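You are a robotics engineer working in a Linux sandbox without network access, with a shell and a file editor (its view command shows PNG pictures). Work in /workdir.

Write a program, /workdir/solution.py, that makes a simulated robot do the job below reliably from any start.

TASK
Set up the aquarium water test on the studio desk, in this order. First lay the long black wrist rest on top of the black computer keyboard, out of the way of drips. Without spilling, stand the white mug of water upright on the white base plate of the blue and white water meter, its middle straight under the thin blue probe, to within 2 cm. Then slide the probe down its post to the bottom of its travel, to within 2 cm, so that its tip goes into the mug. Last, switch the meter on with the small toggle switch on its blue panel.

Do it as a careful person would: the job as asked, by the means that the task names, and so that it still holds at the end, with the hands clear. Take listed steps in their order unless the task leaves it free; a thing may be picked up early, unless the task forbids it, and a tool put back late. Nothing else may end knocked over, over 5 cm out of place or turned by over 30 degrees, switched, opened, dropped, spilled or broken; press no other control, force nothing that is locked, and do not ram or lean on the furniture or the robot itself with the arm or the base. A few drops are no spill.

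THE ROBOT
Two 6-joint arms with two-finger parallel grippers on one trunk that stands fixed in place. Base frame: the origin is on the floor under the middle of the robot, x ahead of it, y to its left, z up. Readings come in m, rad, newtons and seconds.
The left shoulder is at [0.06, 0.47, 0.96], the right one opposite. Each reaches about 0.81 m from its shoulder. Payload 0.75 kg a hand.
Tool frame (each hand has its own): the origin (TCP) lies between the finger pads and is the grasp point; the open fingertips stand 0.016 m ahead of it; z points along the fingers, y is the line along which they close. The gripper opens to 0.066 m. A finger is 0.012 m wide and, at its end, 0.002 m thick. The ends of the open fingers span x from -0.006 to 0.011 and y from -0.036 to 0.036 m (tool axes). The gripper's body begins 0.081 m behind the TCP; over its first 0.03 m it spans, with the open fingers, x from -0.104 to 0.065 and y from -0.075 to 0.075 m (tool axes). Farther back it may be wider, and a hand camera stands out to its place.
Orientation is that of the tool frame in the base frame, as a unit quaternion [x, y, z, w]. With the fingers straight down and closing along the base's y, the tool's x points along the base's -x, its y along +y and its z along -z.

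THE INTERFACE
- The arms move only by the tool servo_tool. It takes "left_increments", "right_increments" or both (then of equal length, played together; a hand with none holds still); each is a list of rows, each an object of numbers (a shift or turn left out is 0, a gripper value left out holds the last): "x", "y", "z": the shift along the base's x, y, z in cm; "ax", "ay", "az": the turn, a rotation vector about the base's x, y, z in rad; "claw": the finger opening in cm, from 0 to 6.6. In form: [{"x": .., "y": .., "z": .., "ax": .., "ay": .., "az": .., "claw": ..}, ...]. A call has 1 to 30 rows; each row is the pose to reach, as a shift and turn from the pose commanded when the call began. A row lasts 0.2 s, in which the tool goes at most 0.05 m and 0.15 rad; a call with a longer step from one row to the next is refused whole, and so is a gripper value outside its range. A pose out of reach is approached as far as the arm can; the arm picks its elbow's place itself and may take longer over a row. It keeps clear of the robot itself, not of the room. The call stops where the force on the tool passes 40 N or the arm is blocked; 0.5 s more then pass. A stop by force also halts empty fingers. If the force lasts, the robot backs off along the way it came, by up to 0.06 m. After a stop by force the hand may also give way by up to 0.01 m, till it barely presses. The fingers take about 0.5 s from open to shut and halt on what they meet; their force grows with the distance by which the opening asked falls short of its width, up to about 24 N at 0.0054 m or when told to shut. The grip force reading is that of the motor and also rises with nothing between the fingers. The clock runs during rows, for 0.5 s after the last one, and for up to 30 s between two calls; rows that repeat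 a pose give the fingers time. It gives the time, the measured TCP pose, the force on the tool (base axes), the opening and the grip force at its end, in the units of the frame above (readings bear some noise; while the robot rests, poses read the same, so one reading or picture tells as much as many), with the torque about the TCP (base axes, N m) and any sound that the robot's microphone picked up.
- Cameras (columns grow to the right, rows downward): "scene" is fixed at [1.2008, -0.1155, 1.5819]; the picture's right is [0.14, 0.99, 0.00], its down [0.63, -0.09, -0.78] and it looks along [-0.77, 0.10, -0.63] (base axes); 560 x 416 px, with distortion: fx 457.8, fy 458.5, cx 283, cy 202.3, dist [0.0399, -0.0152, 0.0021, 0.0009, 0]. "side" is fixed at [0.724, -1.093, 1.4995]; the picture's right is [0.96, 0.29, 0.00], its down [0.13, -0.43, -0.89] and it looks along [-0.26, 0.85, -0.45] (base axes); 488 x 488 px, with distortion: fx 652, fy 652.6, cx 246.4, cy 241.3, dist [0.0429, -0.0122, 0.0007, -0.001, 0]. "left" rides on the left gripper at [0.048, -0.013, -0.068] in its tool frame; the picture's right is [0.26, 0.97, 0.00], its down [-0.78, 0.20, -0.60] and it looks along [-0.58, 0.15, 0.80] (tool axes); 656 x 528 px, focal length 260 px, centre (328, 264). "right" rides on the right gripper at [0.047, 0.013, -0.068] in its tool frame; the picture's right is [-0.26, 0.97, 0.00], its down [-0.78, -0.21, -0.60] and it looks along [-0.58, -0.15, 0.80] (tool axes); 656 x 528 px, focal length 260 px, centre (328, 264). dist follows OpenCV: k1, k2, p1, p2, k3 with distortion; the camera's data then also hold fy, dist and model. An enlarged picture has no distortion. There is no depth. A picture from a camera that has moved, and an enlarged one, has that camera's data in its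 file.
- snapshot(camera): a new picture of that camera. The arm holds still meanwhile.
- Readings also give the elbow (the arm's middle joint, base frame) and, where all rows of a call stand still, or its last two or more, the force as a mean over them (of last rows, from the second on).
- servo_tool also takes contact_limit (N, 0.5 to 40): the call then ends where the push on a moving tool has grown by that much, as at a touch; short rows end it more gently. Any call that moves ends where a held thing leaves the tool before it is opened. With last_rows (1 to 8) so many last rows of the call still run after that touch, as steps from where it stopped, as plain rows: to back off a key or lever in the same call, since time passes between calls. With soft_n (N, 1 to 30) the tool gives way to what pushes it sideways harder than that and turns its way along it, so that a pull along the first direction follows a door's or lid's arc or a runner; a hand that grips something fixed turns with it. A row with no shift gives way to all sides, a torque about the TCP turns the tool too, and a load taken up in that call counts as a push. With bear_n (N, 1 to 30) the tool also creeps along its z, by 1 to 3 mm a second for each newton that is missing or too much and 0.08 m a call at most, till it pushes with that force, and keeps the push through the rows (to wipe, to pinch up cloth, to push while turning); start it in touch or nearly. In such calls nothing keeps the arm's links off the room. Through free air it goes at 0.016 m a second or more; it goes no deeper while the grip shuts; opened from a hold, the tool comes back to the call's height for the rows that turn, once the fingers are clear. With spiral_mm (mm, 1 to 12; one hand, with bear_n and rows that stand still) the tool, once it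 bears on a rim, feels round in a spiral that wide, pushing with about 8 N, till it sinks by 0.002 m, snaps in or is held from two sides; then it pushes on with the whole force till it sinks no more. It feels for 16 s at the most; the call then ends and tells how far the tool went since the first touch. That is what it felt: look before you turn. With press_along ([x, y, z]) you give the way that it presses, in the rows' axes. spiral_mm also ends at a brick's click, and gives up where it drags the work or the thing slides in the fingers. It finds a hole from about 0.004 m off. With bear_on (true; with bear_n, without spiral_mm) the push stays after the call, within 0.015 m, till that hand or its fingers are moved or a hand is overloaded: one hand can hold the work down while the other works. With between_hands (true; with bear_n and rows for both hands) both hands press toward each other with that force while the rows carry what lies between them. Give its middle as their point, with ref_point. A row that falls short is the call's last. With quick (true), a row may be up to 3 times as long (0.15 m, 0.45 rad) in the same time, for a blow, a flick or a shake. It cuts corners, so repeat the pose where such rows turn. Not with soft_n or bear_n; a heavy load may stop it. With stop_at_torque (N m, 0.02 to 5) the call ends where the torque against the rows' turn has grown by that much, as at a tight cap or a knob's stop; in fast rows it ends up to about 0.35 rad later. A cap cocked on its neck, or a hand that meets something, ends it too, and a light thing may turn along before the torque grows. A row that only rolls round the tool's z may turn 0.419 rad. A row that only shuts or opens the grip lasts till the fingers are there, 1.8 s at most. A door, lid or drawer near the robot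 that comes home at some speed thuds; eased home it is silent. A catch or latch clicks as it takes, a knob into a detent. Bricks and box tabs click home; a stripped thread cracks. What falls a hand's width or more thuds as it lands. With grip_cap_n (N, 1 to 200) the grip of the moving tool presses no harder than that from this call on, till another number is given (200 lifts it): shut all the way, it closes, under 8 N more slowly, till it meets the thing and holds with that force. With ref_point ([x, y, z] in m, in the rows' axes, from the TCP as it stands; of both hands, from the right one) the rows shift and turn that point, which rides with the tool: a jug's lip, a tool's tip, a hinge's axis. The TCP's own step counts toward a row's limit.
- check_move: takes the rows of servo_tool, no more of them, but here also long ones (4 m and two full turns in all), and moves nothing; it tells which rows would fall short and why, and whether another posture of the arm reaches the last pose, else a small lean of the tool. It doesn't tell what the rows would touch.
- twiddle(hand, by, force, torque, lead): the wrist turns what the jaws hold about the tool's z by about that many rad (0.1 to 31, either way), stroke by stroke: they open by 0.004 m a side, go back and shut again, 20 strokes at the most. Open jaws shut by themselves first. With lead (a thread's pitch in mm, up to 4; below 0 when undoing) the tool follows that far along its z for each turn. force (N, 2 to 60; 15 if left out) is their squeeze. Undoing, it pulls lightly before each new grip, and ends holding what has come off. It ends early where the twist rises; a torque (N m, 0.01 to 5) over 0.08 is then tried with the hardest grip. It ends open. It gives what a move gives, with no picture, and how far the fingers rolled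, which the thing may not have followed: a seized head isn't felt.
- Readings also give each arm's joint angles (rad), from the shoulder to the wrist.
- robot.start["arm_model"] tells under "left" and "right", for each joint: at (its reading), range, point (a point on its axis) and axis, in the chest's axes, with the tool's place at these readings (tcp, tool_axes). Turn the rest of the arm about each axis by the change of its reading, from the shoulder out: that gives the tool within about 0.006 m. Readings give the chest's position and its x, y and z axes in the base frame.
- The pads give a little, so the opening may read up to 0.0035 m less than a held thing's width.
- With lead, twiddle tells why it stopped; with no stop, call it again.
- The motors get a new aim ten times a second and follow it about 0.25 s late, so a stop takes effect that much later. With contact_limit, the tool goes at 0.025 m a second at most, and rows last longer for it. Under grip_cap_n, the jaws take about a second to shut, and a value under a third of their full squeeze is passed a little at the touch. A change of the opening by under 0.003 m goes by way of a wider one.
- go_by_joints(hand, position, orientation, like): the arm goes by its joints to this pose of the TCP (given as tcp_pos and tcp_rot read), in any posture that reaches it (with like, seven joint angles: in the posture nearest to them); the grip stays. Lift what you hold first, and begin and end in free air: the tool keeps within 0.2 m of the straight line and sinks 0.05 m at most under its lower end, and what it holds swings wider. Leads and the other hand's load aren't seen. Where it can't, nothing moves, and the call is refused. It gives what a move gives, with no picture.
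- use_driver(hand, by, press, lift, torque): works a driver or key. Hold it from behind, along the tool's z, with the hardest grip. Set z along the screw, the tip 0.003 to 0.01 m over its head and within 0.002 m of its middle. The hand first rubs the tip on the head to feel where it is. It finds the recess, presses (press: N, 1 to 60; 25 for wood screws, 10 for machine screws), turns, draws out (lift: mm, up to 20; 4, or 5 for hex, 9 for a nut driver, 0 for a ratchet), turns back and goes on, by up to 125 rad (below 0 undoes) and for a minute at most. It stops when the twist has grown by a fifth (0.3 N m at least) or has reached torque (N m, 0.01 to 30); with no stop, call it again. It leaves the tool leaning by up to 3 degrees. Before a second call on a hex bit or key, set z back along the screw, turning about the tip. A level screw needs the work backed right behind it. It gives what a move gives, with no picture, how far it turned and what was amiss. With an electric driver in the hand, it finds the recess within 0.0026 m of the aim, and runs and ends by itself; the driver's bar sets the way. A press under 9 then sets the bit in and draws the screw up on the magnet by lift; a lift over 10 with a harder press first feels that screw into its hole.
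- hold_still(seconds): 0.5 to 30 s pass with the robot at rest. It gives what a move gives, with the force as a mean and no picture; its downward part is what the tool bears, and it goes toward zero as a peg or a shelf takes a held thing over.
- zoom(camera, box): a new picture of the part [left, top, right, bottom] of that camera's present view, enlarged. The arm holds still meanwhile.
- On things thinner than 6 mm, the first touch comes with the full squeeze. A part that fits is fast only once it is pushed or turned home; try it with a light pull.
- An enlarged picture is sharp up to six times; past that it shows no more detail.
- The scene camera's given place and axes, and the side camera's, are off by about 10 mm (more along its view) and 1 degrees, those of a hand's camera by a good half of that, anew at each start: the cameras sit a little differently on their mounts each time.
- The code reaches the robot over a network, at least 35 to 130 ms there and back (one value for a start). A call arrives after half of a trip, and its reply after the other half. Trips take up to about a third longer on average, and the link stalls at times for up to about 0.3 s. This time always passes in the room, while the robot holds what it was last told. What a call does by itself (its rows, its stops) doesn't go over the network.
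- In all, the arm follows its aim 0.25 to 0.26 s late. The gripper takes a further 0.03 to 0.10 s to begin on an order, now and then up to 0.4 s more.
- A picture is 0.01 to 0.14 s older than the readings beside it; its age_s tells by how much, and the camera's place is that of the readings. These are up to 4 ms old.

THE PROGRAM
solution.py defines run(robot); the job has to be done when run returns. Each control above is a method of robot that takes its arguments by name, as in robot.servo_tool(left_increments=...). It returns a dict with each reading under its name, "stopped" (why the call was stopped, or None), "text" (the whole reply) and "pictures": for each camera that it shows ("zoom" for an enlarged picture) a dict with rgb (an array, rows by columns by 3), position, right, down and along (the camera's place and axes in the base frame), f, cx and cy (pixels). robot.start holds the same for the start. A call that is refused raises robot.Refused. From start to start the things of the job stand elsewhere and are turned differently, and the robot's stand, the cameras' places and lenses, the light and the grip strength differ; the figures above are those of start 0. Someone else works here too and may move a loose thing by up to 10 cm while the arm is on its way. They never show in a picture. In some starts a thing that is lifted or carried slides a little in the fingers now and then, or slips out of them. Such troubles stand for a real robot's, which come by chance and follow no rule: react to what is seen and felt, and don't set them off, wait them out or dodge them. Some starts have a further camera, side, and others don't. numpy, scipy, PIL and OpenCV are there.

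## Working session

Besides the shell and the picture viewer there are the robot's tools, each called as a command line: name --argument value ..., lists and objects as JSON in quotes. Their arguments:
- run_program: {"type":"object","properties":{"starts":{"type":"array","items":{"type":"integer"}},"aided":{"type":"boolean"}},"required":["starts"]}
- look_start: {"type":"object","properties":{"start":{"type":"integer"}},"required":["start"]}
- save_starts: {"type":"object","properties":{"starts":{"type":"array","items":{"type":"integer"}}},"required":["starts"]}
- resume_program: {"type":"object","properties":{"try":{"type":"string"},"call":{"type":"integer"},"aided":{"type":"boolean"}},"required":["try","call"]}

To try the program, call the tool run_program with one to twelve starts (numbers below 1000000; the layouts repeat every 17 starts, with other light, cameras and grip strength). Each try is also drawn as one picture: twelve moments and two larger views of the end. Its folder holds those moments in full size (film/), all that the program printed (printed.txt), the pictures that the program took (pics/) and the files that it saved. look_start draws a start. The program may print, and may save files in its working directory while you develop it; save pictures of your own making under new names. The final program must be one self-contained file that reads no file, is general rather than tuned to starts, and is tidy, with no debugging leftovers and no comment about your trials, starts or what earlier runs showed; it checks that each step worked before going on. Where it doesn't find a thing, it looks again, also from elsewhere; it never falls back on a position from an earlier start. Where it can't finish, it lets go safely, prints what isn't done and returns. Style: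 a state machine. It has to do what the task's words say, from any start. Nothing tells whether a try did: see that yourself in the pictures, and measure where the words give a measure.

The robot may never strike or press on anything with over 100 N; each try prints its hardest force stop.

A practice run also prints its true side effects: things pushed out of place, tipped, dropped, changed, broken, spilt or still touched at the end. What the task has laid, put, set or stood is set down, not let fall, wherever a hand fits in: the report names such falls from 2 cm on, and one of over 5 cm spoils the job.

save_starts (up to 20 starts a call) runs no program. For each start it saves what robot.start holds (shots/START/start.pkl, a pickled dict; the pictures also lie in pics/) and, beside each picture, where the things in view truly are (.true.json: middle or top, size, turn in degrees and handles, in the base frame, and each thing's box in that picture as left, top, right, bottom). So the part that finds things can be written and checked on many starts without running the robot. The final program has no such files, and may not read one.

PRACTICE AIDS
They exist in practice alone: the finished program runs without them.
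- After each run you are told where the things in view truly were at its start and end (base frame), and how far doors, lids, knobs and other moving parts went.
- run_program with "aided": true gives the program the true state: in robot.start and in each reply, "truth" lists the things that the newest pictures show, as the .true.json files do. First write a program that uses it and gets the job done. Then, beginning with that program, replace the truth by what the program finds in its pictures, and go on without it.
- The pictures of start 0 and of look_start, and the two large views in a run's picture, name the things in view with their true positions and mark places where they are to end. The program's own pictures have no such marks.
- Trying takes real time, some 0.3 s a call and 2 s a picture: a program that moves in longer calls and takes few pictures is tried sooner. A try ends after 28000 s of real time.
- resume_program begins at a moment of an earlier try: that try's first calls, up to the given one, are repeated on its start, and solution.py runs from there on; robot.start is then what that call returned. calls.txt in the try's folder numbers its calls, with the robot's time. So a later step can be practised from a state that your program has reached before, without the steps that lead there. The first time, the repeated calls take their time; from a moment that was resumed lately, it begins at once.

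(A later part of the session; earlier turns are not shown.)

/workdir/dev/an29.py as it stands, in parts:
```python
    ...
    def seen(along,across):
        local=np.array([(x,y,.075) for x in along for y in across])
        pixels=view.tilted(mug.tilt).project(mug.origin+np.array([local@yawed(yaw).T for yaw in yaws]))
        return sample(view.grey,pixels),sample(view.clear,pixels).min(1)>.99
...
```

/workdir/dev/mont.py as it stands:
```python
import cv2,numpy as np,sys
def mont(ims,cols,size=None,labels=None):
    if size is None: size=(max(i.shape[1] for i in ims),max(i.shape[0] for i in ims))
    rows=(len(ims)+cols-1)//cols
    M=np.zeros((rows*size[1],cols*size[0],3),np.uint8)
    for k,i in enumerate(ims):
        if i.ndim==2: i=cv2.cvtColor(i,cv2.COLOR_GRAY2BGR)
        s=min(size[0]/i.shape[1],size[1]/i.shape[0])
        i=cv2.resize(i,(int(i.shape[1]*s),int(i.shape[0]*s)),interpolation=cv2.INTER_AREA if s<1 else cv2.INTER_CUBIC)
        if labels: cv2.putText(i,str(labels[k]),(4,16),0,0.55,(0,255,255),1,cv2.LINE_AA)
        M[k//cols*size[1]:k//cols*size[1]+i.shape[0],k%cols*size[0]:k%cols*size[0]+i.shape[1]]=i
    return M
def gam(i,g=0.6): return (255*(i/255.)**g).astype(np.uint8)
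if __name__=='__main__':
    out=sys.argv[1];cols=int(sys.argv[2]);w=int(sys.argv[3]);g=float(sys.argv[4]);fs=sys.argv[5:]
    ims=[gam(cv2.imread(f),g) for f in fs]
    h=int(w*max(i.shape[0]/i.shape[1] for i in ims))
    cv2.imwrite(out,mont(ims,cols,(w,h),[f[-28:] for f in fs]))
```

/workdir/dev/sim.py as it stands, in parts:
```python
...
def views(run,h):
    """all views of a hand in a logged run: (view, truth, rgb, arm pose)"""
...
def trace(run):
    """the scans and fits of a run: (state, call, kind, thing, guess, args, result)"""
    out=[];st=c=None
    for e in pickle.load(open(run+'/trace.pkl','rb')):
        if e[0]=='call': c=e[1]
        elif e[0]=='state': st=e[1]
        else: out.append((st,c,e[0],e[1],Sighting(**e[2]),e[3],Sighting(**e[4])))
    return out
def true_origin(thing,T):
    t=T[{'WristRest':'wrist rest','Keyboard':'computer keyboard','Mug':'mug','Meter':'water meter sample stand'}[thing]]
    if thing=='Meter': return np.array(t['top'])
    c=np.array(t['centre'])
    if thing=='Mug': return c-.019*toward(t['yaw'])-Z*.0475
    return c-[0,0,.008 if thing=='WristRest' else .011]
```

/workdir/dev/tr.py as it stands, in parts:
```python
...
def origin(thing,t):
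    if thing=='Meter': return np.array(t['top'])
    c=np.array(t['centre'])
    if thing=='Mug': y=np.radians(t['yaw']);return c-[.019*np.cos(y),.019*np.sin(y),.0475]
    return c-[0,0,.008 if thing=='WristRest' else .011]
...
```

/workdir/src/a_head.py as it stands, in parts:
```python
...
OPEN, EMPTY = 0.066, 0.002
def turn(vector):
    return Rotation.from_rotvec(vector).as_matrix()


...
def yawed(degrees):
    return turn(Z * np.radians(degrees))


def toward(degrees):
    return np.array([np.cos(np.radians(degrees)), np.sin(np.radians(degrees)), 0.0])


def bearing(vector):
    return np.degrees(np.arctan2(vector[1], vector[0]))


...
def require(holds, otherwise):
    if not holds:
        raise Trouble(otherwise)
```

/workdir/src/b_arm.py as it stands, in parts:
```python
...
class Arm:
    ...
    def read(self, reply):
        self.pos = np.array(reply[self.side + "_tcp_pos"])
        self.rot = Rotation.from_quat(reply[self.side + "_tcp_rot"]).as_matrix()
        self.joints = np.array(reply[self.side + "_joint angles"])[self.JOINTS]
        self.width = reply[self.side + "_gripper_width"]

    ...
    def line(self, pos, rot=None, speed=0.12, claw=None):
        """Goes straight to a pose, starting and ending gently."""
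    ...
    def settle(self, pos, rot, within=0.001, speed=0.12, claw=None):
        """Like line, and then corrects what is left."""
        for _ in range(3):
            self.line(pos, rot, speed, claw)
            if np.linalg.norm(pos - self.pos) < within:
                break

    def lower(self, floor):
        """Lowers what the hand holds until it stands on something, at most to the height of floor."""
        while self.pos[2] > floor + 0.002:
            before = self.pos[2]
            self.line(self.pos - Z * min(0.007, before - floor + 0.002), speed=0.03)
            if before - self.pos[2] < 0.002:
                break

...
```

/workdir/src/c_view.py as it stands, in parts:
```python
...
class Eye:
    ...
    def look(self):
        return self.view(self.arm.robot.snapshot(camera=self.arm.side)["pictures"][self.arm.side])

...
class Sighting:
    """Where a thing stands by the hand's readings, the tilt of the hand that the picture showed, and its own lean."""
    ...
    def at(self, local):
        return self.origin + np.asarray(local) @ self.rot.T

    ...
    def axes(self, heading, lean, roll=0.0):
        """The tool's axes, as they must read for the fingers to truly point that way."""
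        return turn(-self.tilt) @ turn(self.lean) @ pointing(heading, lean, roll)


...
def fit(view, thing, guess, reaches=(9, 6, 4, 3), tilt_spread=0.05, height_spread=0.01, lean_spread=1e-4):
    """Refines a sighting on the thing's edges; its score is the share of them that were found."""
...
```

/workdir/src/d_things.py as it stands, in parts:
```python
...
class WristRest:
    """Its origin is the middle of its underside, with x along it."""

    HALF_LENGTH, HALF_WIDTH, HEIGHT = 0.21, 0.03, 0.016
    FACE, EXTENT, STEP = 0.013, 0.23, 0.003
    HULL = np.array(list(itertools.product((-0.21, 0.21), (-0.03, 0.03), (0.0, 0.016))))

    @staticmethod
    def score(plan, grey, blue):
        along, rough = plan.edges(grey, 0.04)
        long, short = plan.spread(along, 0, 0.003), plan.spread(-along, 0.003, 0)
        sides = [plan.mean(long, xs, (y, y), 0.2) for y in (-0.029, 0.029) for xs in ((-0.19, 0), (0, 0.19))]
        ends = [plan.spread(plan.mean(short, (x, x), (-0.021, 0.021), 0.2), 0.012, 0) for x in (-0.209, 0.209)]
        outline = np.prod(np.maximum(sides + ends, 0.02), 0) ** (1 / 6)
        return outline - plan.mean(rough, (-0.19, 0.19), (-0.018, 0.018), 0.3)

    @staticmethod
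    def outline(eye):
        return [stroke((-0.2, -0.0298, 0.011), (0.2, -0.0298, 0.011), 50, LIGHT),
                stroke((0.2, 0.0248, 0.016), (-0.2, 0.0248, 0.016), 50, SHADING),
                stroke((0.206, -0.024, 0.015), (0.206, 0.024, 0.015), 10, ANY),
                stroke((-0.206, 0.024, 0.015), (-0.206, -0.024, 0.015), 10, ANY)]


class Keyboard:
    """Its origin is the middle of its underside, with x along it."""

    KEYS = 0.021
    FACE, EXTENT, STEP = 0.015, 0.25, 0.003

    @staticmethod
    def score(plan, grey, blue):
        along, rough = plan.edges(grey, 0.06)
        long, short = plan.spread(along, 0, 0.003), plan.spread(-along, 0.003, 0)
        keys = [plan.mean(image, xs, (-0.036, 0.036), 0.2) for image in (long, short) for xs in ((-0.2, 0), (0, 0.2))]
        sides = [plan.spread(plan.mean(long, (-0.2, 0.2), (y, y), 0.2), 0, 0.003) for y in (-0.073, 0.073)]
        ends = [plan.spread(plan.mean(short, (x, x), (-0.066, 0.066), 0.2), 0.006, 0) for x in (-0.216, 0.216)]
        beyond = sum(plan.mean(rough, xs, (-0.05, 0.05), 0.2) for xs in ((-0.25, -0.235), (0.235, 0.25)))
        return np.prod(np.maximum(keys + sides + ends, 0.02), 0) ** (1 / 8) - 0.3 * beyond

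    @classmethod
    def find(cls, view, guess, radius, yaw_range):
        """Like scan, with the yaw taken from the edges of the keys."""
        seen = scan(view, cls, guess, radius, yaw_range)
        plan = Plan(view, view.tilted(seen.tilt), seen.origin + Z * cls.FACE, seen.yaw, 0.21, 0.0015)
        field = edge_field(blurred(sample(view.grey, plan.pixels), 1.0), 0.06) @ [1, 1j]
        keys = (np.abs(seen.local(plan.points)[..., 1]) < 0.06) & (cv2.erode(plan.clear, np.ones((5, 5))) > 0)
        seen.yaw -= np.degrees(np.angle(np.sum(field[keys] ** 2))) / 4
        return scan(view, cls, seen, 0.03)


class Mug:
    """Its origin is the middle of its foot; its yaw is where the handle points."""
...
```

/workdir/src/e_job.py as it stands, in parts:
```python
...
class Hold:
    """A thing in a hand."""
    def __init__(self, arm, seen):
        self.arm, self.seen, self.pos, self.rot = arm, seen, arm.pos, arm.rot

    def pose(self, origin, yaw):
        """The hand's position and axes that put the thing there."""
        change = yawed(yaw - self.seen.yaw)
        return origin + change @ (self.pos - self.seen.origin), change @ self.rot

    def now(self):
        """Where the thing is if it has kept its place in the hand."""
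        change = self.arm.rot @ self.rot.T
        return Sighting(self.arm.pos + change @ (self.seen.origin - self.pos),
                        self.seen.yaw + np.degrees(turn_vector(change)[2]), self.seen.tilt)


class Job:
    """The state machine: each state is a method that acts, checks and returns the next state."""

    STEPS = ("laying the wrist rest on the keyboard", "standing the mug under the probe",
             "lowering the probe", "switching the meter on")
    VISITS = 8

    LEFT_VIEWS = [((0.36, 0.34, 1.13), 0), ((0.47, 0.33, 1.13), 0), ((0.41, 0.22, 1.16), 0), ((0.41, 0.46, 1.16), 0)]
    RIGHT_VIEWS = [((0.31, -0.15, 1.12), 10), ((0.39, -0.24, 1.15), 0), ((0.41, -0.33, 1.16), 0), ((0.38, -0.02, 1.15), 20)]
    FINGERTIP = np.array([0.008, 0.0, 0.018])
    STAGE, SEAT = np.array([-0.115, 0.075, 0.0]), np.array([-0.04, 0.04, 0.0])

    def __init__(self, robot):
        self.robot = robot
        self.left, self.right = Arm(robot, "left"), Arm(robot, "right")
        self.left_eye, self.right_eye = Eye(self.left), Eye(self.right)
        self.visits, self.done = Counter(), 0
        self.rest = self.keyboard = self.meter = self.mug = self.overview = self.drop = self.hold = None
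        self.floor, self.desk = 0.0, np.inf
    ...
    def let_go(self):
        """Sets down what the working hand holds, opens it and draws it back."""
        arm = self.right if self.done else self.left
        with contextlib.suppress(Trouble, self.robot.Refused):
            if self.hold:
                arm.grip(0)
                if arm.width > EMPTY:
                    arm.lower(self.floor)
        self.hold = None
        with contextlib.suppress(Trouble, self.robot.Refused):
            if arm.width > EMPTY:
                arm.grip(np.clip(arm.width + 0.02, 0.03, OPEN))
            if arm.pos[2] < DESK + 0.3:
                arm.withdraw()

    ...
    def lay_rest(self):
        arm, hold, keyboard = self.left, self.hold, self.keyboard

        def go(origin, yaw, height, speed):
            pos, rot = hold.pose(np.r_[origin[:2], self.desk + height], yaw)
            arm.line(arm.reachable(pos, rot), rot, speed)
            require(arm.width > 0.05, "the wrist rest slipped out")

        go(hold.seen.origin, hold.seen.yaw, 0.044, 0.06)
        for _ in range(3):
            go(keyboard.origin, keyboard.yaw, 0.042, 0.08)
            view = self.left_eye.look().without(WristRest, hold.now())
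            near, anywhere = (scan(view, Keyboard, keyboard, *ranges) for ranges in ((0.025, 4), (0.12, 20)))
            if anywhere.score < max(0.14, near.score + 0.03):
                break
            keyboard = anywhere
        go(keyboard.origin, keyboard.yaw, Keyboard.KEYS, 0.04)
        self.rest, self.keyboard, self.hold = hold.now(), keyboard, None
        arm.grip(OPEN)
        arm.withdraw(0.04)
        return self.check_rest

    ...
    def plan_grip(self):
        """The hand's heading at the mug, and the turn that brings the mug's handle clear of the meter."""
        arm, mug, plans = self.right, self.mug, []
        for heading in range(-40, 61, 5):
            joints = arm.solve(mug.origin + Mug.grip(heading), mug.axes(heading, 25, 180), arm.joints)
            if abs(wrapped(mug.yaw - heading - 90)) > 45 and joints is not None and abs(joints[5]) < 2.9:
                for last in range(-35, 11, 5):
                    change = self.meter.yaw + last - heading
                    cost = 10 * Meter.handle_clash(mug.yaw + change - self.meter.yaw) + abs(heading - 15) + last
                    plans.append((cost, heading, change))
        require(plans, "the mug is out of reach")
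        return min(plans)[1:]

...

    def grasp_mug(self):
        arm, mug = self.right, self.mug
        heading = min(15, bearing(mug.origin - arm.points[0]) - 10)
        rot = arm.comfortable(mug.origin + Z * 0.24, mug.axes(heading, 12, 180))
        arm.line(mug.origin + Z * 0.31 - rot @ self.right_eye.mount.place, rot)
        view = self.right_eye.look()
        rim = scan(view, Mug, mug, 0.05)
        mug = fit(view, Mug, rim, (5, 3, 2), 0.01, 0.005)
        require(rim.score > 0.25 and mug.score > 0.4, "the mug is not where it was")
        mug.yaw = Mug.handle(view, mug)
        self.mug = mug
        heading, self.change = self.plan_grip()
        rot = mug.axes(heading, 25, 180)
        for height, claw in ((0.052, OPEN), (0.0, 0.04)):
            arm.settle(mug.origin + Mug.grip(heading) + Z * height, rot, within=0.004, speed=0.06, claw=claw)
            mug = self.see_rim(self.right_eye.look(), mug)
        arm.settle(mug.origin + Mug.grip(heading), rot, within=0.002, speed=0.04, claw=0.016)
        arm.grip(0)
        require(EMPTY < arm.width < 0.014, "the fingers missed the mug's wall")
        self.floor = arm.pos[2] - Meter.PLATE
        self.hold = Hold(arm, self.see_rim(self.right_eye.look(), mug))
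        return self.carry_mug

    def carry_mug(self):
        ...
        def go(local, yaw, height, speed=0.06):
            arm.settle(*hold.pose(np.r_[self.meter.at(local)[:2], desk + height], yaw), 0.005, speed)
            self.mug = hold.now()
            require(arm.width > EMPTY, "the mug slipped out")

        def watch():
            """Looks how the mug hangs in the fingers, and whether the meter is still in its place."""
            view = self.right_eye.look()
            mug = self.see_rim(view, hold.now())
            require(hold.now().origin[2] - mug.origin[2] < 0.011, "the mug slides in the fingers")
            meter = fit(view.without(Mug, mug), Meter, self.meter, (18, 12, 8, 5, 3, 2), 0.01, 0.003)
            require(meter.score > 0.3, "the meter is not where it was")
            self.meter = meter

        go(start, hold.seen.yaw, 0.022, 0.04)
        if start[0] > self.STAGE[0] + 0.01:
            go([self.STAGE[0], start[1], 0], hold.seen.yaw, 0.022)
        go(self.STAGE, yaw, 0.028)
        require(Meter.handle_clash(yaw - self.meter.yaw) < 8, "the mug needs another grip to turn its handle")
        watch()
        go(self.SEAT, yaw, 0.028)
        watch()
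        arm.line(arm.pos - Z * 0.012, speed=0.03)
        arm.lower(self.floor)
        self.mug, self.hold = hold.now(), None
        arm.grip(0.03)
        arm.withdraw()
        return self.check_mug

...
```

```bash
cd /workdir && python3 - <<'EOF'
import re
p='src/d_things.py';s=open(p).read()
s=s.replace('''    @classmethod
    def grip(cls, heading):
        """From the mug's origin to where a hand with this heading pinches its wall."""
        return (cls.RADIUS - cls.WALL / 2) * toward(heading + 90) + Z * (cls.HEIGHT - 0.012)
''','''    @classmethod
    def grip(cls, mug, heading):
        """Where a hand with this heading pinches the mug's wall."""
        return mug.at((cls.RADIUS - cls.WALL / 2) * toward(heading + 90 - mug.yaw) + Z * (cls.HEIGHT - 0.012))

    @classmethod
    def leaning(cls, mug, meter):
        """A mug with the same rim, its foot resting on the edge of the meter's plate."""
        local = meter.local(mug.at(Z * cls.HEIGHT))
        lean = 0.28 * toward(meter.yaw + bearing(local - np.clip(local, -0.065, 0.065)) + 90)
        return Sighting(meter.at(local) - turn(lean) @ Z * cls.HEIGHT, mug.yaw, mug.tilt, lean)
''')
s=s.replace('''    HALF_LENGTH, HALF_WIDTH, HEIGHT = 0.21, 0.03, 0.016
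''','')
s=s.replace('''    KEYS = 0.021
''','')
open(p,'w').write(s)
p='src/e_job.py';s=open(p).read()
s=s.replace('''        self.arm, self.seen, self.pos, self.rot = arm, seen, arm.pos, arm.rot

    def pose(self, origin, yaw):
        """The hand's position and axes that put the thing there."""
        change = yawed(yaw - self.seen.yaw)
''','''        self.arm, self.seen, self.pos, self.rot = arm, seen, arm.pos, arm.rot
        self.haven = None

    def pose(self, origin, yaw):
        """The hand's position and axes that put the thing there, upright."""
        change = yawed(yaw) @ self.seen.rot.T
''')
s=s.replace('''                if arm.width > EMPTY:
                    arm.lower(self.floor)
''','''                if arm.width > EMPTY:
                    if self.hold.haven is not None:
                        arm.line(self.hold.haven, speed=0.04)
                    arm.lower(self.floor)
''')
s=s.replace("go(keyboard.origin, keyboard.yaw, Keyboard.KEYS, 0.04)","go(keyboard.origin, keyboard.yaw, 0.024, 0.04)")
s=s.replace("mug.origin + Mug.grip(heading)","Mug.grip(mug, heading)")
s=s.replace('''    @staticmethod
    def see_rim(view, guess, height_spread=0.02):
        mug = fit(view, Mug, guess, (28, 18, 10, 6, 4, 3), 0.005, height_spread)
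        require(mug.score > 0.4, "the mug is not where it was")
        return mug
''','''    def see_rim(self, view, guess, height_spread=0.02):
        """The mug in a close view, as it was guessed or else leaning."""
        reaches = (28, 18, 10, 6, 4, 3)
        mug = fit(view, Mug, guess, reaches, 0.005, height_spread)
        if mug.score < 0.6:
            mug = fit(view, Mug, Mug.leaning(guess, self.meter), reaches, 0.005, height_spread, 0.1)
        require(mug.score >= 0.6 and mug.count > 10, "the mug is not where it was")
        return mug
''')
s=s.replace('''        rot = mug.axes(heading, 25, 180)
        for height, claw in ((0.052, OPEN), (0.0, 0.04)):
            arm.settle(Mug.grip(mug, heading) + Z * height, rot, within=0.004, speed=0.06, claw=claw)
            mug = self.see_rim(self.right_eye.look(), mug)
        arm.settle(Mug.grip(mug, heading), rot, within=0.002, speed=0.04, claw=0.016)
''','''        for height, claw in ((0.052, OPEN), (0.0, 0.04)):
            rot = mug.axes(heading, 25, 180)
            arm.settle(Mug.grip(mug, heading) + Z * height, rot, within=0.004, speed=0.06, claw=claw)
            mug = self.see_rim(self.right_eye.look(), mug)
        arm.settle(Mug.grip(mug, heading), rot, within=0.002, speed=0.04, claw=0.016)
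''')
s=s.replace('''        watch()
        go(self.SEAT, yaw, 0.028)
        watch()
''','''        watch()
        # Astride the edge of the plate the mug would tip, so trouble on this leg takes it back first.
        hold.haven = arm.pos + Z * 0.01
        go(self.SEAT, yaw, 0.028)
        hold.haven = None
        watch()
''')
s=s.replace("np.array([-0.115, 0.075, 0.0])","np.array([-0.118, 0.075, 0.0])")
open(p,'w').write(s)
EOF
cat > dev/an48.py <<'EOF'
"""see_rim on logged close views, level and tilted, and with a displaced guess"""
from sim import *
rng=np.random.default_rng(0);bad=0;N=0;lo=[]
class J: pass
for run in ['runs/014_start%d'%s for s in (24,18,31,40)]+['runs/011_start%d'%s for s in (15,17,18,19,21,22)]+['runs/013_start%d'%s for s in (10,18,24,29,31,37)]:
    V={v.call:v for v in views(run,'right')};j=J();o=[];n=0
    for st,c,k,th,g,a,r in trace(run):
        if th=='Meter' and k=='fit': j.meter=r
        if th=='Mug' and k=='fit' and a[0][0]==28:
            try: f=Job.see_rim(j,V[c],g,a[2]);res='%.2f/%d'%(f.score,f.count)+(' %s'%np.degrees(f.lean[:2]).round().astype(int) if abs(f.lean).max()>.01 else '')
            except Trouble: res='FAIL'
            t=V[c].truth['mug'].get('tilt',0)
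            if r.score<.7 or t>5: n+=1;o.append('%s t%d %.2f>%s'%(st[0],t,r.score,res)) if n<6 else 0
            else: lo.append(r.count)
            if st=='grasp_mug' and t<3:
                for _ in range(3):
                    gg=Sighting(r.origin+rng.uniform(.02,.1)*toward(rng.uniform(0,360)),r.yaw,r.tilt);N+=1
                    try: f=Job.see_rim(j,V[c],gg);bad+=np.linalg.norm(f.at(Z*.095)-r.at(Z*.095))>.005
                    except Trouble: pass
    print(run[5:],' | '.join(o))
print('bad',bad,'of',N,'lowest counts',sorted(lo)[:10])
EOF
python3 dev/an48.py
```

```text
014_start24 g t20 0.36>0.67/31 [  1 -21] | g t20 0.35>0.67/31 [  0 -20] | g t20 0.38>0.71/32 [  1 -21] | g t20 0.35>0.67/31 [  1 -21] | g t20 0.34>0.70/32 [  0 -21]
014_start18 g t14 0.52>0.81/39 [ -1 -15] | g t14 0.30>0.91/31 [ -1 -14] | g t14 0.54>0.81/38 [ -1 -15] | g t14 0.34>0.79/27 [ -1 -14] | g t14 0.35>0.77/36 [  0 -14]
014_start31 g t20 0.41>0.71/35 [ -1 -20] | g t20 0.21>FAIL | g t20 0.47>0.76/37 [ -1 -19] | g t20 0.32>0.81/21 [  1 -17] | g t20 0.39>0.71/35 [ -1 -20]
014_start40 
011_start15 c t2 0.32>FAIL | c t4 0.58>0.63/22 [-3 14]
011_start17 c t6 0.72>0.66/21 | c t6 0.60>0.60/18 | c t5 0.60>0.60/18
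011_start18 
011_start19 c t3 0.67>0.70/19
011_start21 
011_start22 c t4 0.68>0.68/19
013_start10 c t9 0.76>0.76/25
013_start18 
013_start24 
013_start29 
013_start31 
013_start37 
bad 1 of 267 lowest counts [18, 18, 18, 19, 19, 19, 20, 20, 20, 20]
```

```bash
cd /workdir && cat > dev/an49.py <<'EOF'
"""carry looks: estimated slide for several lean spreads, against the true height of the mug"""
from sim import *
for run in sys.argv[1:]:
    V={v.call:v for v in views(run,'right')};o=[]
    for st,c,k,th,g,a,r in trace(run):
        if th=='Mug' and k=='fit' and st=='carry_mug' and a[0][0]==28 and len(a)==3:
            t=V[c].truth['mug'];x='z%.0f t%d:'%(1e3*(true_origin('Mug',V[c].truth)[2]-.79),t.get('tilt',0))
            for ls in (1e-4,.04,.1):
                f=fit(V[c],Mug,g,a[0],.005,.02,ls);x+=' %.0f(%.2f)'%(1e3*(g.origin[2]-f.origin[2]),f.score)
            o.append(x)
    print(run[5:],' | '.join(o))
EOF
python3 dev/an49.py runs/011* runs/013*
```

```text
011_start10 z30 t5: 5(0.66) 7(0.70) 1(0.84) | z30 t5: 6(0.66) 3(0.75) 3(0.84)
011_start15 z9 t2: -5(0.32) 1(0.38) -4(0.50) | z27 t2: 0(0.83) 1(0.90) 1(0.93) | z14 t4: 12(0.58) 10(0.79) 10(0.79)
011_start17 z26 t6: 8(0.66) 5(0.73) 3(0.90) | z30 t6: 6(0.60) 4(0.87) 9(0.71) | z24 t5: 6(0.60) 5(0.67) 9(0.65)
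011_start18 z26 t2: -2(0.88) -1(1.00) -1(1.00) | z26 t1: -1(0.80) -1(0.85) 4(0.70)
011_start19 z29 t4: 4(0.76) 2(1.00) 1(1.00) | z23 t3: 4(0.70) 3(0.74) 2(0.74)
011_start21 z32 t5: -1(0.90) -1(1.00) -1(1.00) | z28 t3: 2(0.82) 1(0.77) 2(0.77)
011_start22 z30 t5: 5(0.80) 2(1.00) 2(1.00) | z25 t4: 5(0.68) 2(0.72) 7(0.70)
011_start24 z27 t2: 4(0.86) 4(0.86) 4(0.83) | z28 t3: 4(0.79) 4(0.79) 4(0.79)
013_start10 z30 t9: 11(0.76) 4(0.94) 4(0.97) | z29 t5: 8(0.72) 2(0.88) 7(0.66) | z24 t3: 7(0.74) 3(0.84) 2(0.94)
013_start18 
013_start24 
013_start29 z22 t2: 3(0.75) 2(1.00) 1(1.00) | z23 t2: 4(0.75) 2(0.75) 2(0.79)
013_start31 
013_start37 
```

```bash
cd /workdir && python3 - <<'EOF'
p='src/e_job.py';s=open(p).read()
a=s.index('    def see_rim(');b=s.index('    def grasp_mug(')
s=s[:a]+'''    @staticmethod
    def see_rim(view, guess, height_spread=0.02, lean_spread=1e-4):
        mug = fit(view, Mug, guess, (28, 18, 10, 6, 4, 3), 0.005, height_spread, lean_spread)
        require(mug.score > 0.58 and mug.count > 10, "the mug is not where it was")
        return mug

    def watch_mug(self, guess):
        """The mug in a new close view, standing as it was guessed or else leaning."""
        view = self.right_eye.look()
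        with contextlib.suppress(Trouble):
            return self.see_rim(view, guess)
        return self.see_rim(view, Mug.leaning(guess, self.meter), lean_spread=0.1)

'''+s[b:]
s=s.replace('''            mug = self.see_rim(self.right_eye.look(), mug)
''','''            mug = self.watch_mug(mug)
''')
s=s.replace("Hold(arm, self.see_rim(self.right_eye.look(), mug))","Hold(arm, self.watch_mug(mug))")
s=s.replace('''self.see_rim(view, hold.now())
            require(hold.now().origin[2] - mug.origin[2] < 0.011,''','''self.see_rim(view, hold.now(), lean_spread=0.04)
            require(hold.now().origin[2] - mug.origin[2] < 0.009,''')
open(p,'w').write(s)
EOF
cat src/*.py dev/rec.py > solution.py && python3 -c "import solution"
```

```text
(no output)
```

run_program --starts '[100,101,102,103,104,105,106,107,108,109,110,111]' --aided true

```text
start 100: the program ran to its end; ended at 164 s after 98 calls; force stops 0; side effects: none; picture: runs/015_start100/film.png
truly, at the start (base frame, m): wrist rest middle [0.463, 0.34, 0.798], turned 84.0 degrees; computer keyboard middle [0.625, 0.272, 0.801], turned -89.0 degrees; mug middle [0.446, -0.136, 0.837], turned -90.0 degrees; water meter sample stand top [0.57, -0.296, 0.802], turned -90.0 degrees; water meter probe middle [0.598, -0.296, 1.03], slid to 0.0011 (shut 0.0, open 0.103); water meter power switch middle [0.549, -0.386, 0.854], turned to -0.0 degrees (shut 0.0, open 50.0); water meter read button middle [0.555, -0.433, 0.845], slid to -0.0 (shut 0.0, open 0.002); stage piano f sharp one key middle [0.377, 0.465, 0.736], turned to -0.0 degrees (shut 0.0, open 3.0); stage piano d sharp one key middle [0.377, 0.507, 0.736], turned to -0.0 degrees (shut 0.0, open 3.0); stage piano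 g sharp one key middle [0.377, 0.438, 0.736], turned to -0.0 degrees (shut 0.0, open 3.0); stage piano f one key middle [0.34, 0.476, 0.728], turned to -0.0 degrees (shut 0.0, open 3.0); stage piano c sharp six key middle [0.377, -0.291, 0.736], turned to -0.0 degrees (shut 0.0, open 3.0); stage piano g one key middle [0.34, 0.451, 0.728], turned to -0.0 degrees (shut 0.0, open 3.0); stage piano e one key middle [0.341, 0.495, 0.728], turned to -0.0 degrees (shut 0.0, open 3.0); stage piano a sharp five key middle [0.377, -0.249, 0.736], turned to -0.0 degrees (shut 0.0, open 3.0); stage piano d sharp six key middle [0.377, -0.319, 0.736], turned to -0.0 degrees (shut 0.0, open 3.0)
truly, at the end (base frame, m): wrist rest middle [0.622, 0.274, 0.815], turned 90.0 degrees; computer keyboard middle [0.625, 0.272, 0.801], turned -89.0 degrees; mug middle [0.562, -0.302, 0.849], turned -132.0 degrees; water meter sample stand top [0.567, -0.298, 0.802], turned -89.0 degrees; water meter probe middle [0.595, -0.298, 0.928], slid to 0.103 (shut 0.0, open 0.103); water meter power switch middle [0.559, -0.388, 0.854], turned to 50.0 degrees (shut 0.0, open 50.0); stage piano d sharp five key middle [0.377, -0.154, 0.736], turned to -0.0 degrees (shut 0.0, open 3.0); stage piano c sharp five key middle [0.377, -0.126, 0.736], turned to -0.0 degrees (shut 0.0, open 3.0); stage piano d five key middle [0.342, -0.14, 0.728], turned to -0.0 degrees (shut 0.0, open 3.0); stage piano e five key middle [0.341, -0.166, 0.728], turned to -0.0 degrees (shut 0.0, open 3.0); stage piano f sharp five key middle [0.377, -0.196, 0.736], turned to -0.0 degrees (shut 0.0, open 3.0); stage piano f five key middle [0.34, -0.185, 0.728], turned to -0.0 degrees (shut 0.0, open 3.0); stage piano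 c five key middle [0.341, -0.114, 0.728], turned to -0.0 degrees (shut 0.0, open 3.0); stage piano a sharp four key middle [0.377, -0.084, 0.736], turned to -0.0 degrees (shut 0.0, open 3.0); stage piano b four key middle [0.34, -0.095, 0.728], turned to -0.0 degrees (shut 0.0, open 3.0); stage piano g five key middle [0.339, -0.21, 0.728], turned to -0.0 degrees (shut 0.0, open 3.0)
truly, parts that move: water meter probe slides from 0 (shut) to 103 (open) mm: 1.1 at the start, 1.1 to 103 on the way, 103 at the end; water meter power switch turns from 0 (shut) to 50 (open) degrees: -0 at the start, -0 to 50 on the way, 50 at the end; water meter read button slides from 0 (shut) to 2 (open) mm: -0 at the start, -0 to -0 on the way, -0 at the end; stage piano f sharp one key turns from 0 (shut) to 3 (open) degrees: -0 at the start, -0 to -0 on the way, -0 at the end; stage piano d sharp one key turns from 0 (shut) to 3 (open) degrees: -0 at the start, -0 to -0 on the way, -0 at the end; stage piano g sharp one key turns from 0 (shut) to 3 (open) degrees: -0 at the start, -0 to -0 on the way, -0 at the end; stage piano f one key turns from 0 (shut) to 3 (open) degrees: -0 at the start, -0 to -0 on the way, -0 at the end; stage piano c sharp six key turns from 0 (shut) to 3 (open) degrees: -0 at the start, -0 to -0 on the way, -0 at the end
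   [23] None heard: click, click
   [91] None heard: click
The job is done.

start 101: the program ran to its end; ended at 168 s after 105 calls; force stops 0; side effects: none; picture: runs/015_start101/film.png
truly, at the start (base frame, m): wrist rest middle [0.385, 0.423, 0.798], turned -107.0 degrees; computer keyboard middle [0.575, 0.322, 0.801], turned -89.0 degrees; mug middle [0.381, -0.026, 0.837], turned -90.0 degrees; water meter sample stand top [0.52, -0.246, 0.802], turned -90.0 degrees; water meter probe middle [0.548, -0.246, 1.03], slid to 0.0011 (shut 0.0, open 0.103); water meter power switch middle [0.5, -0.336, 0.854], turned to -0.0 degrees (shut 0.0, open 50.0); computer keyboard space bar key middle [0.519, 0.396, 0.806], slid to -0.0 (shut 0.0, open 0.002); stage piano a sharp one key middle [0.327, 0.462, 0.736], turned to -0.0 degrees (shut 0.0, open 3.0); stage piano g sharp one key middle [0.327, 0.488, 0.736], turned to -0.0 degrees (shut 0.0, open 3.0); computer keyboard z key middle [0.539, 0.504, 0.806], slid to -0.0 (shut 0.0, open 0.002); stage piano f sharp one key middle [0.327, 0.515, 0.736], turned to -0.0 degrees (shut 0.0, open 3.0); stage piano c sharp two key middle [0.327, 0.42, 0.736], turned to -0.0 degrees (shut 0.0, open 3.0); stage piano a one key middle [0.289, 0.476, 0.728], turned to -0.0 degrees (shut 0.0, open 3.0); stage piano d sharp two key middle [0.327, 0.392, 0.736], turned to -0.0 degrees (shut 0.0, open 3.0); stage piano b one key middle [0.29, 0.451, 0.728], turned to -0.0 degrees (shut 0.0, open 3.0); stage piano g one key middle [0.289, 0.501, 0.728], turned to -0.0 degrees (shut 0.0, open 3.0)
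truly, at the end (base frame, m): wrist rest middle [0.575, 0.321, 0.815], turned -88.0 degrees; computer keyboard middle [0.575, 0.322, 0.801], turned -89.0 degrees; mug middle [0.512, -0.25, 0.849], turned -139.0 degrees; water meter sample stand top [0.519, -0.248, 0.802], turned -90.0 degrees; water meter probe middle [0.547, -0.247, 0.928], slid to 0.103 (shut 0.0, open 0.103); water meter power switch middle [0.51, -0.338, 0.854], turned to 50.0 degrees (shut 0.0, open 50.0); stage piano f sharp five key middle [0.327, -0.146, 0.736], turned to -0.0 degrees (shut 0.0, open 3.0); stage piano g sharp five key middle [0.327, -0.172, 0.736], turned to -0.0 degrees (shut 0.0, open 3.0); stage piano a sharp five key middle [0.327, -0.199, 0.736], turned to -0.0 degrees (shut 0.0, open 3.0); stage piano d sharp five key middle [0.327, -0.104, 0.736], turned to -0.0 degrees (shut 0.0, open 3.0); stage piano c sharp five key middle [0.327, -0.076, 0.736], turned to -0.0 degrees (shut 0.0, open 3.0); stage piano g five key middle [0.289, -0.16, 0.728], turned to -0.0 degrees (shut 0.0, open 3.0); stage piano f five key middle [0.29, -0.135, 0.728], turned to -0.0 degrees (shut 0.0, open 3.0); stage piano a five key middle [0.289, -0.185, 0.728], turned to -0.0 degrees (shut 0.0, open 3.0); stage piano e five key middle [0.291, -0.116, 0.728], turned to -0.0 degrees (shut 0.0, open 3.0); stage piano c sharp six key middle [0.327, -0.241, 0.736], turned to -0.0 degrees (shut 0.0, open 3.0)
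truly, parts that move: water meter probe slides from 0 (shut) to 103 (open) mm: 1.1 at the start, 1.1 to 103 on the way, 103 at the end; water meter power switch turns from 0 (shut) to 50 (open) degrees: -0 at the start, -0 to 50 on the way, 50 at the end; computer keyboard space bar key slides from 0 (shut) to 2 (open) mm: -0 at the start, -0 to -0 on the way, -0 at the end; stage piano a sharp one key turns from 0 (shut) to 3 (open) degrees: -0 at the start, -0 to -0 on the way, -0 at the end; stage piano g sharp one key turns from 0 (shut) to 3 (open) degrees: -0 at the start, -0 to -0 on the way, -0 at the end; computer keyboard z key slides from 0 (shut) to 2 (open) mm: -0 at the start, -0 to -0 on the way, -0 at the end; stage piano f sharp one key turns from 0 (shut) to 3 (open) degrees: -0 at the start, -0 to -0 on the way, -0 at the end; stage piano c sharp two key turns from 0 (shut) to 3 (open) degrees: -0 at the start, -0 to -0 on the way, -0 at the end
carry_mug: the mug is not where it was
   [98] None heard: click
The job is done.

start 102: the program ran to its end; ended at 181 s after 112 calls; force stops 0; side effects: none; picture: runs/015_start102/film.png
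truly, at the start (base frame, m): wrist rest middle [0.469, 0.352, 0.798], turned -93.0 degrees; computer keyboard middle [0.625, 0.272, 0.801], turned -89.0 degrees; mug middle [0.469, -0.145, 0.837], turned -90.0 degrees; water meter sample stand top [0.57, -0.296, 0.802], turned -90.0 degrees; water meter probe middle [0.598, -0.296, 1.03], slid to 0.0011 (shut 0.0, open 0.103); water meter power switch middle [0.549, -0.386, 0.854], turned to -0.0 degrees (shut 0.0, open 50.0); water meter read button middle [0.555, -0.433, 0.845], slid to -0.0 (shut 0.0, open 0.002); stage piano f sharp one key middle [0.377, 0.465, 0.736], turned to -0.0 degrees (shut 0.0, open 3.0); stage piano c sharp six key middle [0.377, -0.291, 0.736], turned to -0.0 degrees (shut 0.0, open 3.0); stage piano g sharp one key middle [0.377, 0.438, 0.736], turned to -0.0 degrees (shut 0.0, open 3.0); stage piano d sharp one key middle [0.377, 0.507, 0.736], turned to -0.0 degrees (shut 0.0, open 3.0); stage piano a sharp five key middle [0.377, -0.249, 0.736], turned to -0.0 degrees (shut 0.0, open 3.0); stage piano d sharp six key middle [0.377, -0.319, 0.736], turned to -0.0 degrees (shut 0.0, open 3.0); stage piano f one key middle [0.34, 0.476, 0.728], turned to -0.0 degrees (shut 0.0, open 3.0); stage piano g one key middle [0.34, 0.451, 0.728], turned to -0.0 degrees (shut 0.0, open 3.0); stage piano e one key middle [0.341, 0.495, 0.728], turned to -0.0 degrees (shut 0.0, open 3.0)
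truly, at the end (base frame, m): wrist rest middle [0.625, 0.278, 0.815], turned -88.0 degrees; computer keyboard middle [0.625, 0.272, 0.801], turned -89.0 degrees; mug middle [0.564, -0.3, 0.849], turned -131.0 degrees; water meter sample stand top [0.569, -0.295, 0.802], turned -90.0 degrees; water meter probe middle [0.597, -0.295, 0.928], slid to 0.103 (shut 0.0, open 0.103); water meter power switch middle [0.56, -0.385, 0.854], turned to 50.0 degrees (shut 0.0, open 50.0); stage piano d sharp five key middle [0.377, -0.154, 0.736], turned to -0.0 degrees (shut 0.0, open 3.0); stage piano c sharp five key middle [0.377, -0.126, 0.736], turned to -0.0 degrees (shut 0.0, open 3.0); stage piano d five key middle [0.342, -0.14, 0.728], turned to -0.0 degrees (shut 0.0, open 3.0); stage piano e five key middle [0.341, -0.166, 0.728], turned to -0.0 degrees (shut 0.0, open 3.0); stage piano f sharp five key middle [0.377, -0.196, 0.736], turned to -0.0 degrees (shut 0.0, open 3.0); stage piano c five key middle [0.341, -0.114, 0.728], turned to -0.0 degrees (shut 0.0, open 3.0); stage piano a sharp four key middle [0.377, -0.084, 0.736], turned to -0.0 degrees (shut 0.0, open 3.0); stage piano f five key middle [0.34, -0.185, 0.728], turned to -0.0 degrees (shut 0.0, open 3.0); stage piano b four key middle [0.34, -0.095, 0.728], turned to -0.0 degrees (shut 0.0, open 3.0); stage piano g sharp five key middle [0.377, -0.223, 0.736], turned to -0.0 degrees (shut 0.0, open 3.0)
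truly, parts that move: water meter probe slides from 0 (shut) to 103 (open) mm: 1.1 at the start, 0.7 to 103 on the way, 103 at the end; water meter power switch turns from 0 (shut) to 50 (open) degrees: -0 at the start, -0 to 50 on the way, 50 at the end; water meter read button slides from 0 (shut) to 2 (open) mm: -0 at the start, -0 to -0 on the way, -0 at the end; stage piano f sharp one key turns from 0 (shut) to 3 (open) degrees: -0 at the start, -0 to -0 on the way, -0 at the end; stage piano c sharp six key turns from 0 (shut) to 3 (open) degrees: -0 at the start, -0 to -0 on the way, -0 at the end; stage piano g sharp one key turns from 0 (shut) to 3 (open) degrees: -0 at the start, -0 to -0 on the way, -0 at the end; stage piano d sharp one key turns from 0 (shut) to 3 (open) degrees: -0 at the start, -0 to -0 on the way, -0 at the end; stage piano a sharp five key turns from 0 (shut) to 3 (open) degrees: -0 at the start, -0 to -0 on the way, -0 at the end
slide_mug: the mug is not where it was
   [105] None heard: click
The job is done.

start 103: the program ran to its end; ended at 173 s after 105 calls; force stops 0; side effects: none; picture: runs/015_start103/film.png
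truly, at the start (base frame, m): wrist rest middle [0.43, 0.35, 0.798], turned -93.0 degrees; computer keyboard middle [0.575, 0.372, 0.801], turned -89.0 degrees; mug middle [0.376, -0.199, 0.837], turned -90.0 degrees; water meter sample stand top [0.52, -0.196, 0.802], turned -90.0 degrees; water meter probe middle [0.548, -0.196, 1.03], slid to 0.0011 (shut 0.0, open 0.103); water meter power switch middle [0.499, -0.286, 0.854], turned to -0.0 degrees (shut 0.0, open 50.0); water meter read button middle [0.505, -0.333, 0.845], slid to -0.0 (shut 0.0, open 0.002); stage piano d sharp six key middle [0.327, -0.219, 0.736], turned to -0.0 degrees (shut 0.0, open 3.0); stage piano c sharp six key middle [0.327, -0.191, 0.736], turned to -0.0 degrees (shut 0.0, open 3.0); stage piano f sharp four key middle [0.327, 0.069, 0.736], turned to -0.0 degrees (shut 0.0, open 3.0); stage piano d sharp four key middle [0.327, 0.111, 0.736], turned to -0.0 degrees (shut 0.0, open 3.0); stage piano g sharp four key middle [0.327, 0.043, 0.736], turned to -0.0 degrees (shut 0.0, open 3.0); stage piano c sharp four key middle [0.327, 0.139, 0.736], turned to -0.0 degrees (shut 0.0, open 3.0); stage piano f sharp six key middle [0.327, -0.261, 0.736], turned to -0.0 degrees (shut 0.0, open 3.0); stage piano a sharp five key middle [0.327, -0.149, 0.736], turned to -0.0 degrees (shut 0.0, open 3.0); stage piano f four key middle [0.29, 0.08, 0.728], turned to -0.0 degrees (shut 0.0, open 3.0)
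truly, at the end (base frame, m): wrist rest middle [0.579, 0.367, 0.814], turned -87.0 degrees; computer keyboard middle [0.575, 0.372, 0.801], turned -89.0 degrees; mug middle [0.511, -0.204, 0.849], turned -141.0 degrees; water meter sample stand top [0.517, -0.2, 0.802], turned -89.0 degrees; water meter probe middle [0.545, -0.199, 0.928], slid to 0.103 (shut 0.0, open 0.103); water meter power switch middle [0.509, -0.29, 0.854], turned to 50.0 degrees (shut 0.0, open 50.0); stage piano a sharp five key middle [0.327, -0.149, 0.736], turned to -0.0 degrees (shut 0.0, open 3.0); water meter read button middle [0.505, -0.337, 0.845], slid to -0.0 (shut 0.0, open 0.002); stage piano g sharp five key middle [0.327, -0.123, 0.736], turned to -0.0 degrees (shut 0.0, open 3.0); stage piano c sharp six key middle [0.327, -0.191, 0.736], turned to -0.0 degrees (shut 0.0, open 3.0); stage piano f sharp five key middle [0.327, -0.096, 0.736], turned to -0.0 degrees (shut 0.0, open 3.0); stage piano d sharp six key middle [0.327, -0.219, 0.736], turned to -0.0 degrees (shut 0.0, open 3.0); stage piano b five key middle [0.29, -0.16, 0.728], turned to -0.0 degrees (shut 0.0, open 3.0); stage piano a five key middle [0.289, -0.135, 0.728], turned to -0.0 degrees (shut 0.0, open 3.0); stage piano c six key middle [0.291, -0.179, 0.728], turned to -0.0 degrees (shut 0.0, open 3.0); stage piano g five key middle [0.289, -0.11, 0.728], turned to -0.0 degrees (shut 0.0, open 3.0)
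truly, parts that move: water meter probe slides from 0 (shut) to 103 (open) mm: 1.1 at the start, 1.1 to 103 on the way, 103 at the end; water meter power switch turns from 0 (shut) to 50 (open) degrees: -0 at the start, -0 to 50 on the way, 50 at the end; water meter read button slides from 0 (shut) to 2 (open) mm: -0 at the start, -0 to -0 on the way, -0 at the end; stage piano d sharp six key turns from 0 (shut) to 3 (open) degrees: -0 at the start, -0 to -0 on the way, -0 at the end; stage piano c sharp six key turns from 0 (shut) to 3 (open) degrees: -0 at the start, -0 to -0 on the way, -0 at the end; stage piano f sharp four key turns from 0 (shut) to 3 (open) degrees: -0 at the start, -0 to -0 on the way, -0 at the end; stage piano d sharp four key turns from 0 (shut) to 3 (open) degrees: -0 at the start, -0 to -0 on the way, -0 at the end; stage piano g sharp four key turns from 0 (shut) to 3 (open) degrees: -0 at the start, -0 to -0 on the way, -0 at the end
slide_mug: the mug is not where it was
   [98] None heard: click
The job is done.

start 104: the program ran to its end; ended at 155 s after 96 calls; force stops 0; side effects: none; picture: runs/015_start104/film.png
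truly, at the start (base frame, m): wrist rest middle [0.372, 0.239, 0.798], turned 94.0 degrees; computer keyboard middle [0.553, 0.251, 0.801], turned -85.0 degrees; mug middle [0.39, -0.195, 0.837], turned -90.0 degrees; water meter sample stand top [0.52, -0.296, 0.802], turned -90.0 degrees; water meter probe middle [0.548, -0.296, 1.03], slid to 0.0011 (shut 0.0, open 0.103); water meter power switch middle [0.499, -0.386, 0.854], turned to -0.0 degrees (shut 0.0, open 50.0); water meter read button middle [0.505, -0.433, 0.845], slid to -0.0 (shut 0.0, open 0.002); computer keyboard z key middle [0.506, 0.431, 0.806], slid to -0.0 (shut 0.0, open 0.002); computer keyboard s key middle [0.529, 0.415, 0.806], slid to -0.0 (shut 0.0, open 0.002); stage piano f sharp one key middle [0.327, 0.465, 0.736], turned to -0.0 degrees (shut 0.0, open 3.0); stage piano g sharp one key middle [0.327, 0.438, 0.736], turned to -0.0 degrees (shut 0.0, open 3.0); stage piano d sharp one key middle [0.327, 0.507, 0.736], turned to -0.0 degrees (shut 0.0, open 3.0); computer keyboard space bar key middle [0.492, 0.321, 0.806], slid to -0.0 (shut 0.0, open 0.002); stage piano a sharp one key middle [0.327, 0.412, 0.736], turned to -0.0 degrees (shut 0.0, open 3.0); stage piano d sharp six key middle [0.327, -0.319, 0.736], turned to -0.0 degrees (shut 0.0, open 3.0); stage piano c sharp one key middle [0.327, 0.535, 0.736], turned to -0.0 degrees (shut 0.0, open 3.0)
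truly, at the end (base frame, m): wrist rest middle [0.553, 0.246, 0.814], turned 93.0 degrees; computer keyboard middle [0.553, 0.251, 0.801], turned -85.0 degrees; mug middle [0.512, -0.302, 0.849], turned -136.0 degrees; water meter sample stand top [0.518, -0.297, 0.802], turned -89.0 degrees; water meter probe middle [0.546, -0.297, 0.928], slid to 0.103 (shut 0.0, open 0.103); water meter power switch middle [0.51, -0.387, 0.854], turned to 50.0 degrees (shut 0.0, open 50.0); stage piano d sharp five key middle [0.327, -0.154, 0.736], turned to -0.0 degrees (shut 0.0, open 3.0); stage piano c sharp five key middle [0.327, -0.126, 0.736], turned to -0.0 degrees (shut 0.0, open 3.0); stage piano f sharp five key middle [0.327, -0.196, 0.736], turned to -0.0 degrees (shut 0.0, open 3.0); stage piano a sharp four key middle [0.327, -0.084, 0.736], turned to -0.0 degrees (shut 0.0, open 3.0); computer keyboard z key middle [0.506, 0.431, 0.806], slid to -0.0 (shut 0.0, open 0.002); stage piano d five key middle [0.292, -0.14, 0.728], turned to -0.0 degrees (shut 0.0, open 3.0); stage piano g sharp five key middle [0.327, -0.223, 0.736], turned to -0.0 degrees (shut 0.0, open 3.0); stage piano e five key middle [0.291, -0.166, 0.728], turned to -0.0 degrees (shut 0.0, open 3.0); stage piano c five key middle [0.291, -0.114, 0.728], turned to -0.0 degrees (shut 0.0, open 3.0); stage piano f five key middle [0.29, -0.185, 0.728], turned to -0.0 degrees (shut 0.0, open 3.0)
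truly, parts that move: water meter probe slides from 0 (shut) to 103 (open) mm: 1.1 at the start, 1.1 to 103 on the way, 103 at the end; water meter power switch turns from 0 (shut) to 50 (open) degrees: -0 at the start, -0 to 50 on the way, 50 at the end; water meter read button slides from 0 (shut) to 2 (open) mm: -0 at the start, -0 to -0 on the way, -0 at the end; computer keyboard z key slides from 0 (shut) to 2 (open) mm: -0 at the start, -0 to -0 on the way, -0 at the end; computer keyboard s key slides from 0 (shut) to 2 (open) mm: -0 at the start, -0 to -0 on the way, -0 at the end; stage piano f sharp one key turns from 0 (shut) to 3 (open) degrees: -0 at the start, -0 to -0 on the way, -0 at the end; stage piano g sharp one key turns from 0 (shut) to 3 (open) degrees: -0 at the start, -0 to -0 on the way, -0 at the end; stage piano d sharp one key turns from 0 (shut) to 3 (open) degrees: -0 at the start, -0 to -0 on the way, -0 at the end
   [89] None heard: click
The job is done.

start 105: the program ran to its end; ended at 172 s after 105 calls; force stops 0; side effects: none; picture: runs/015_start105/film.png
truly, at the start (base frame, m): wrist rest middle [0.427, 0.393, 0.798], turned 96.0 degrees; computer keyboard middle [0.575, 0.372, 0.801], turned -89.0 degrees; mug middle [0.381, -0.006, 0.837], turned -90.0 degrees; water meter sample stand top [0.52, -0.196, 0.802], turned -90.0 degrees; water meter probe middle [0.548, -0.196, 1.03], slid to 0.0011 (shut 0.0, open 0.103); water meter power switch middle [0.499, -0.286, 0.854], turned to -0.0 degrees (shut 0.0, open 50.0); water meter read button middle [0.505, -0.333, 0.845], slid to -0.0 (shut 0.0, open 0.002); computer keyboard space bar key middle [0.519, 0.446, 0.806], slid to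 -0.0 (shut 0.0, open 0.002); stage piano c sharp two key middle [0.327, 0.47, 0.736], turned to -0.0 degrees (shut 0.0, open 3.0); stage piano d sharp two key middle [0.327, 0.442, 0.736], turned to -0.0 degrees (shut 0.0, open 3.0); stage piano a sharp one key middle [0.327, 0.512, 0.736], turned to -0.0 degrees (shut 0.0, open 3.0); stage piano c sharp six key middle [0.327, -0.191, 0.736], turned to -0.0 degrees (shut 0.0, open 3.0); stage piano d sharp six key middle [0.327, -0.219, 0.736], turned to -0.0 degrees (shut 0.0, open 3.0); stage piano g sharp one key middle [0.327, 0.538, 0.736], turned to -0.0 degrees (shut 0.0, open 3.0); stage piano a sharp five key middle [0.327, -0.149, 0.736], turned to -0.0 degrees (shut 0.0, open 3.0); stage piano f sharp two key middle [0.327, 0.399, 0.736], turned to -0.0 degrees (shut 0.0, open 3.0)
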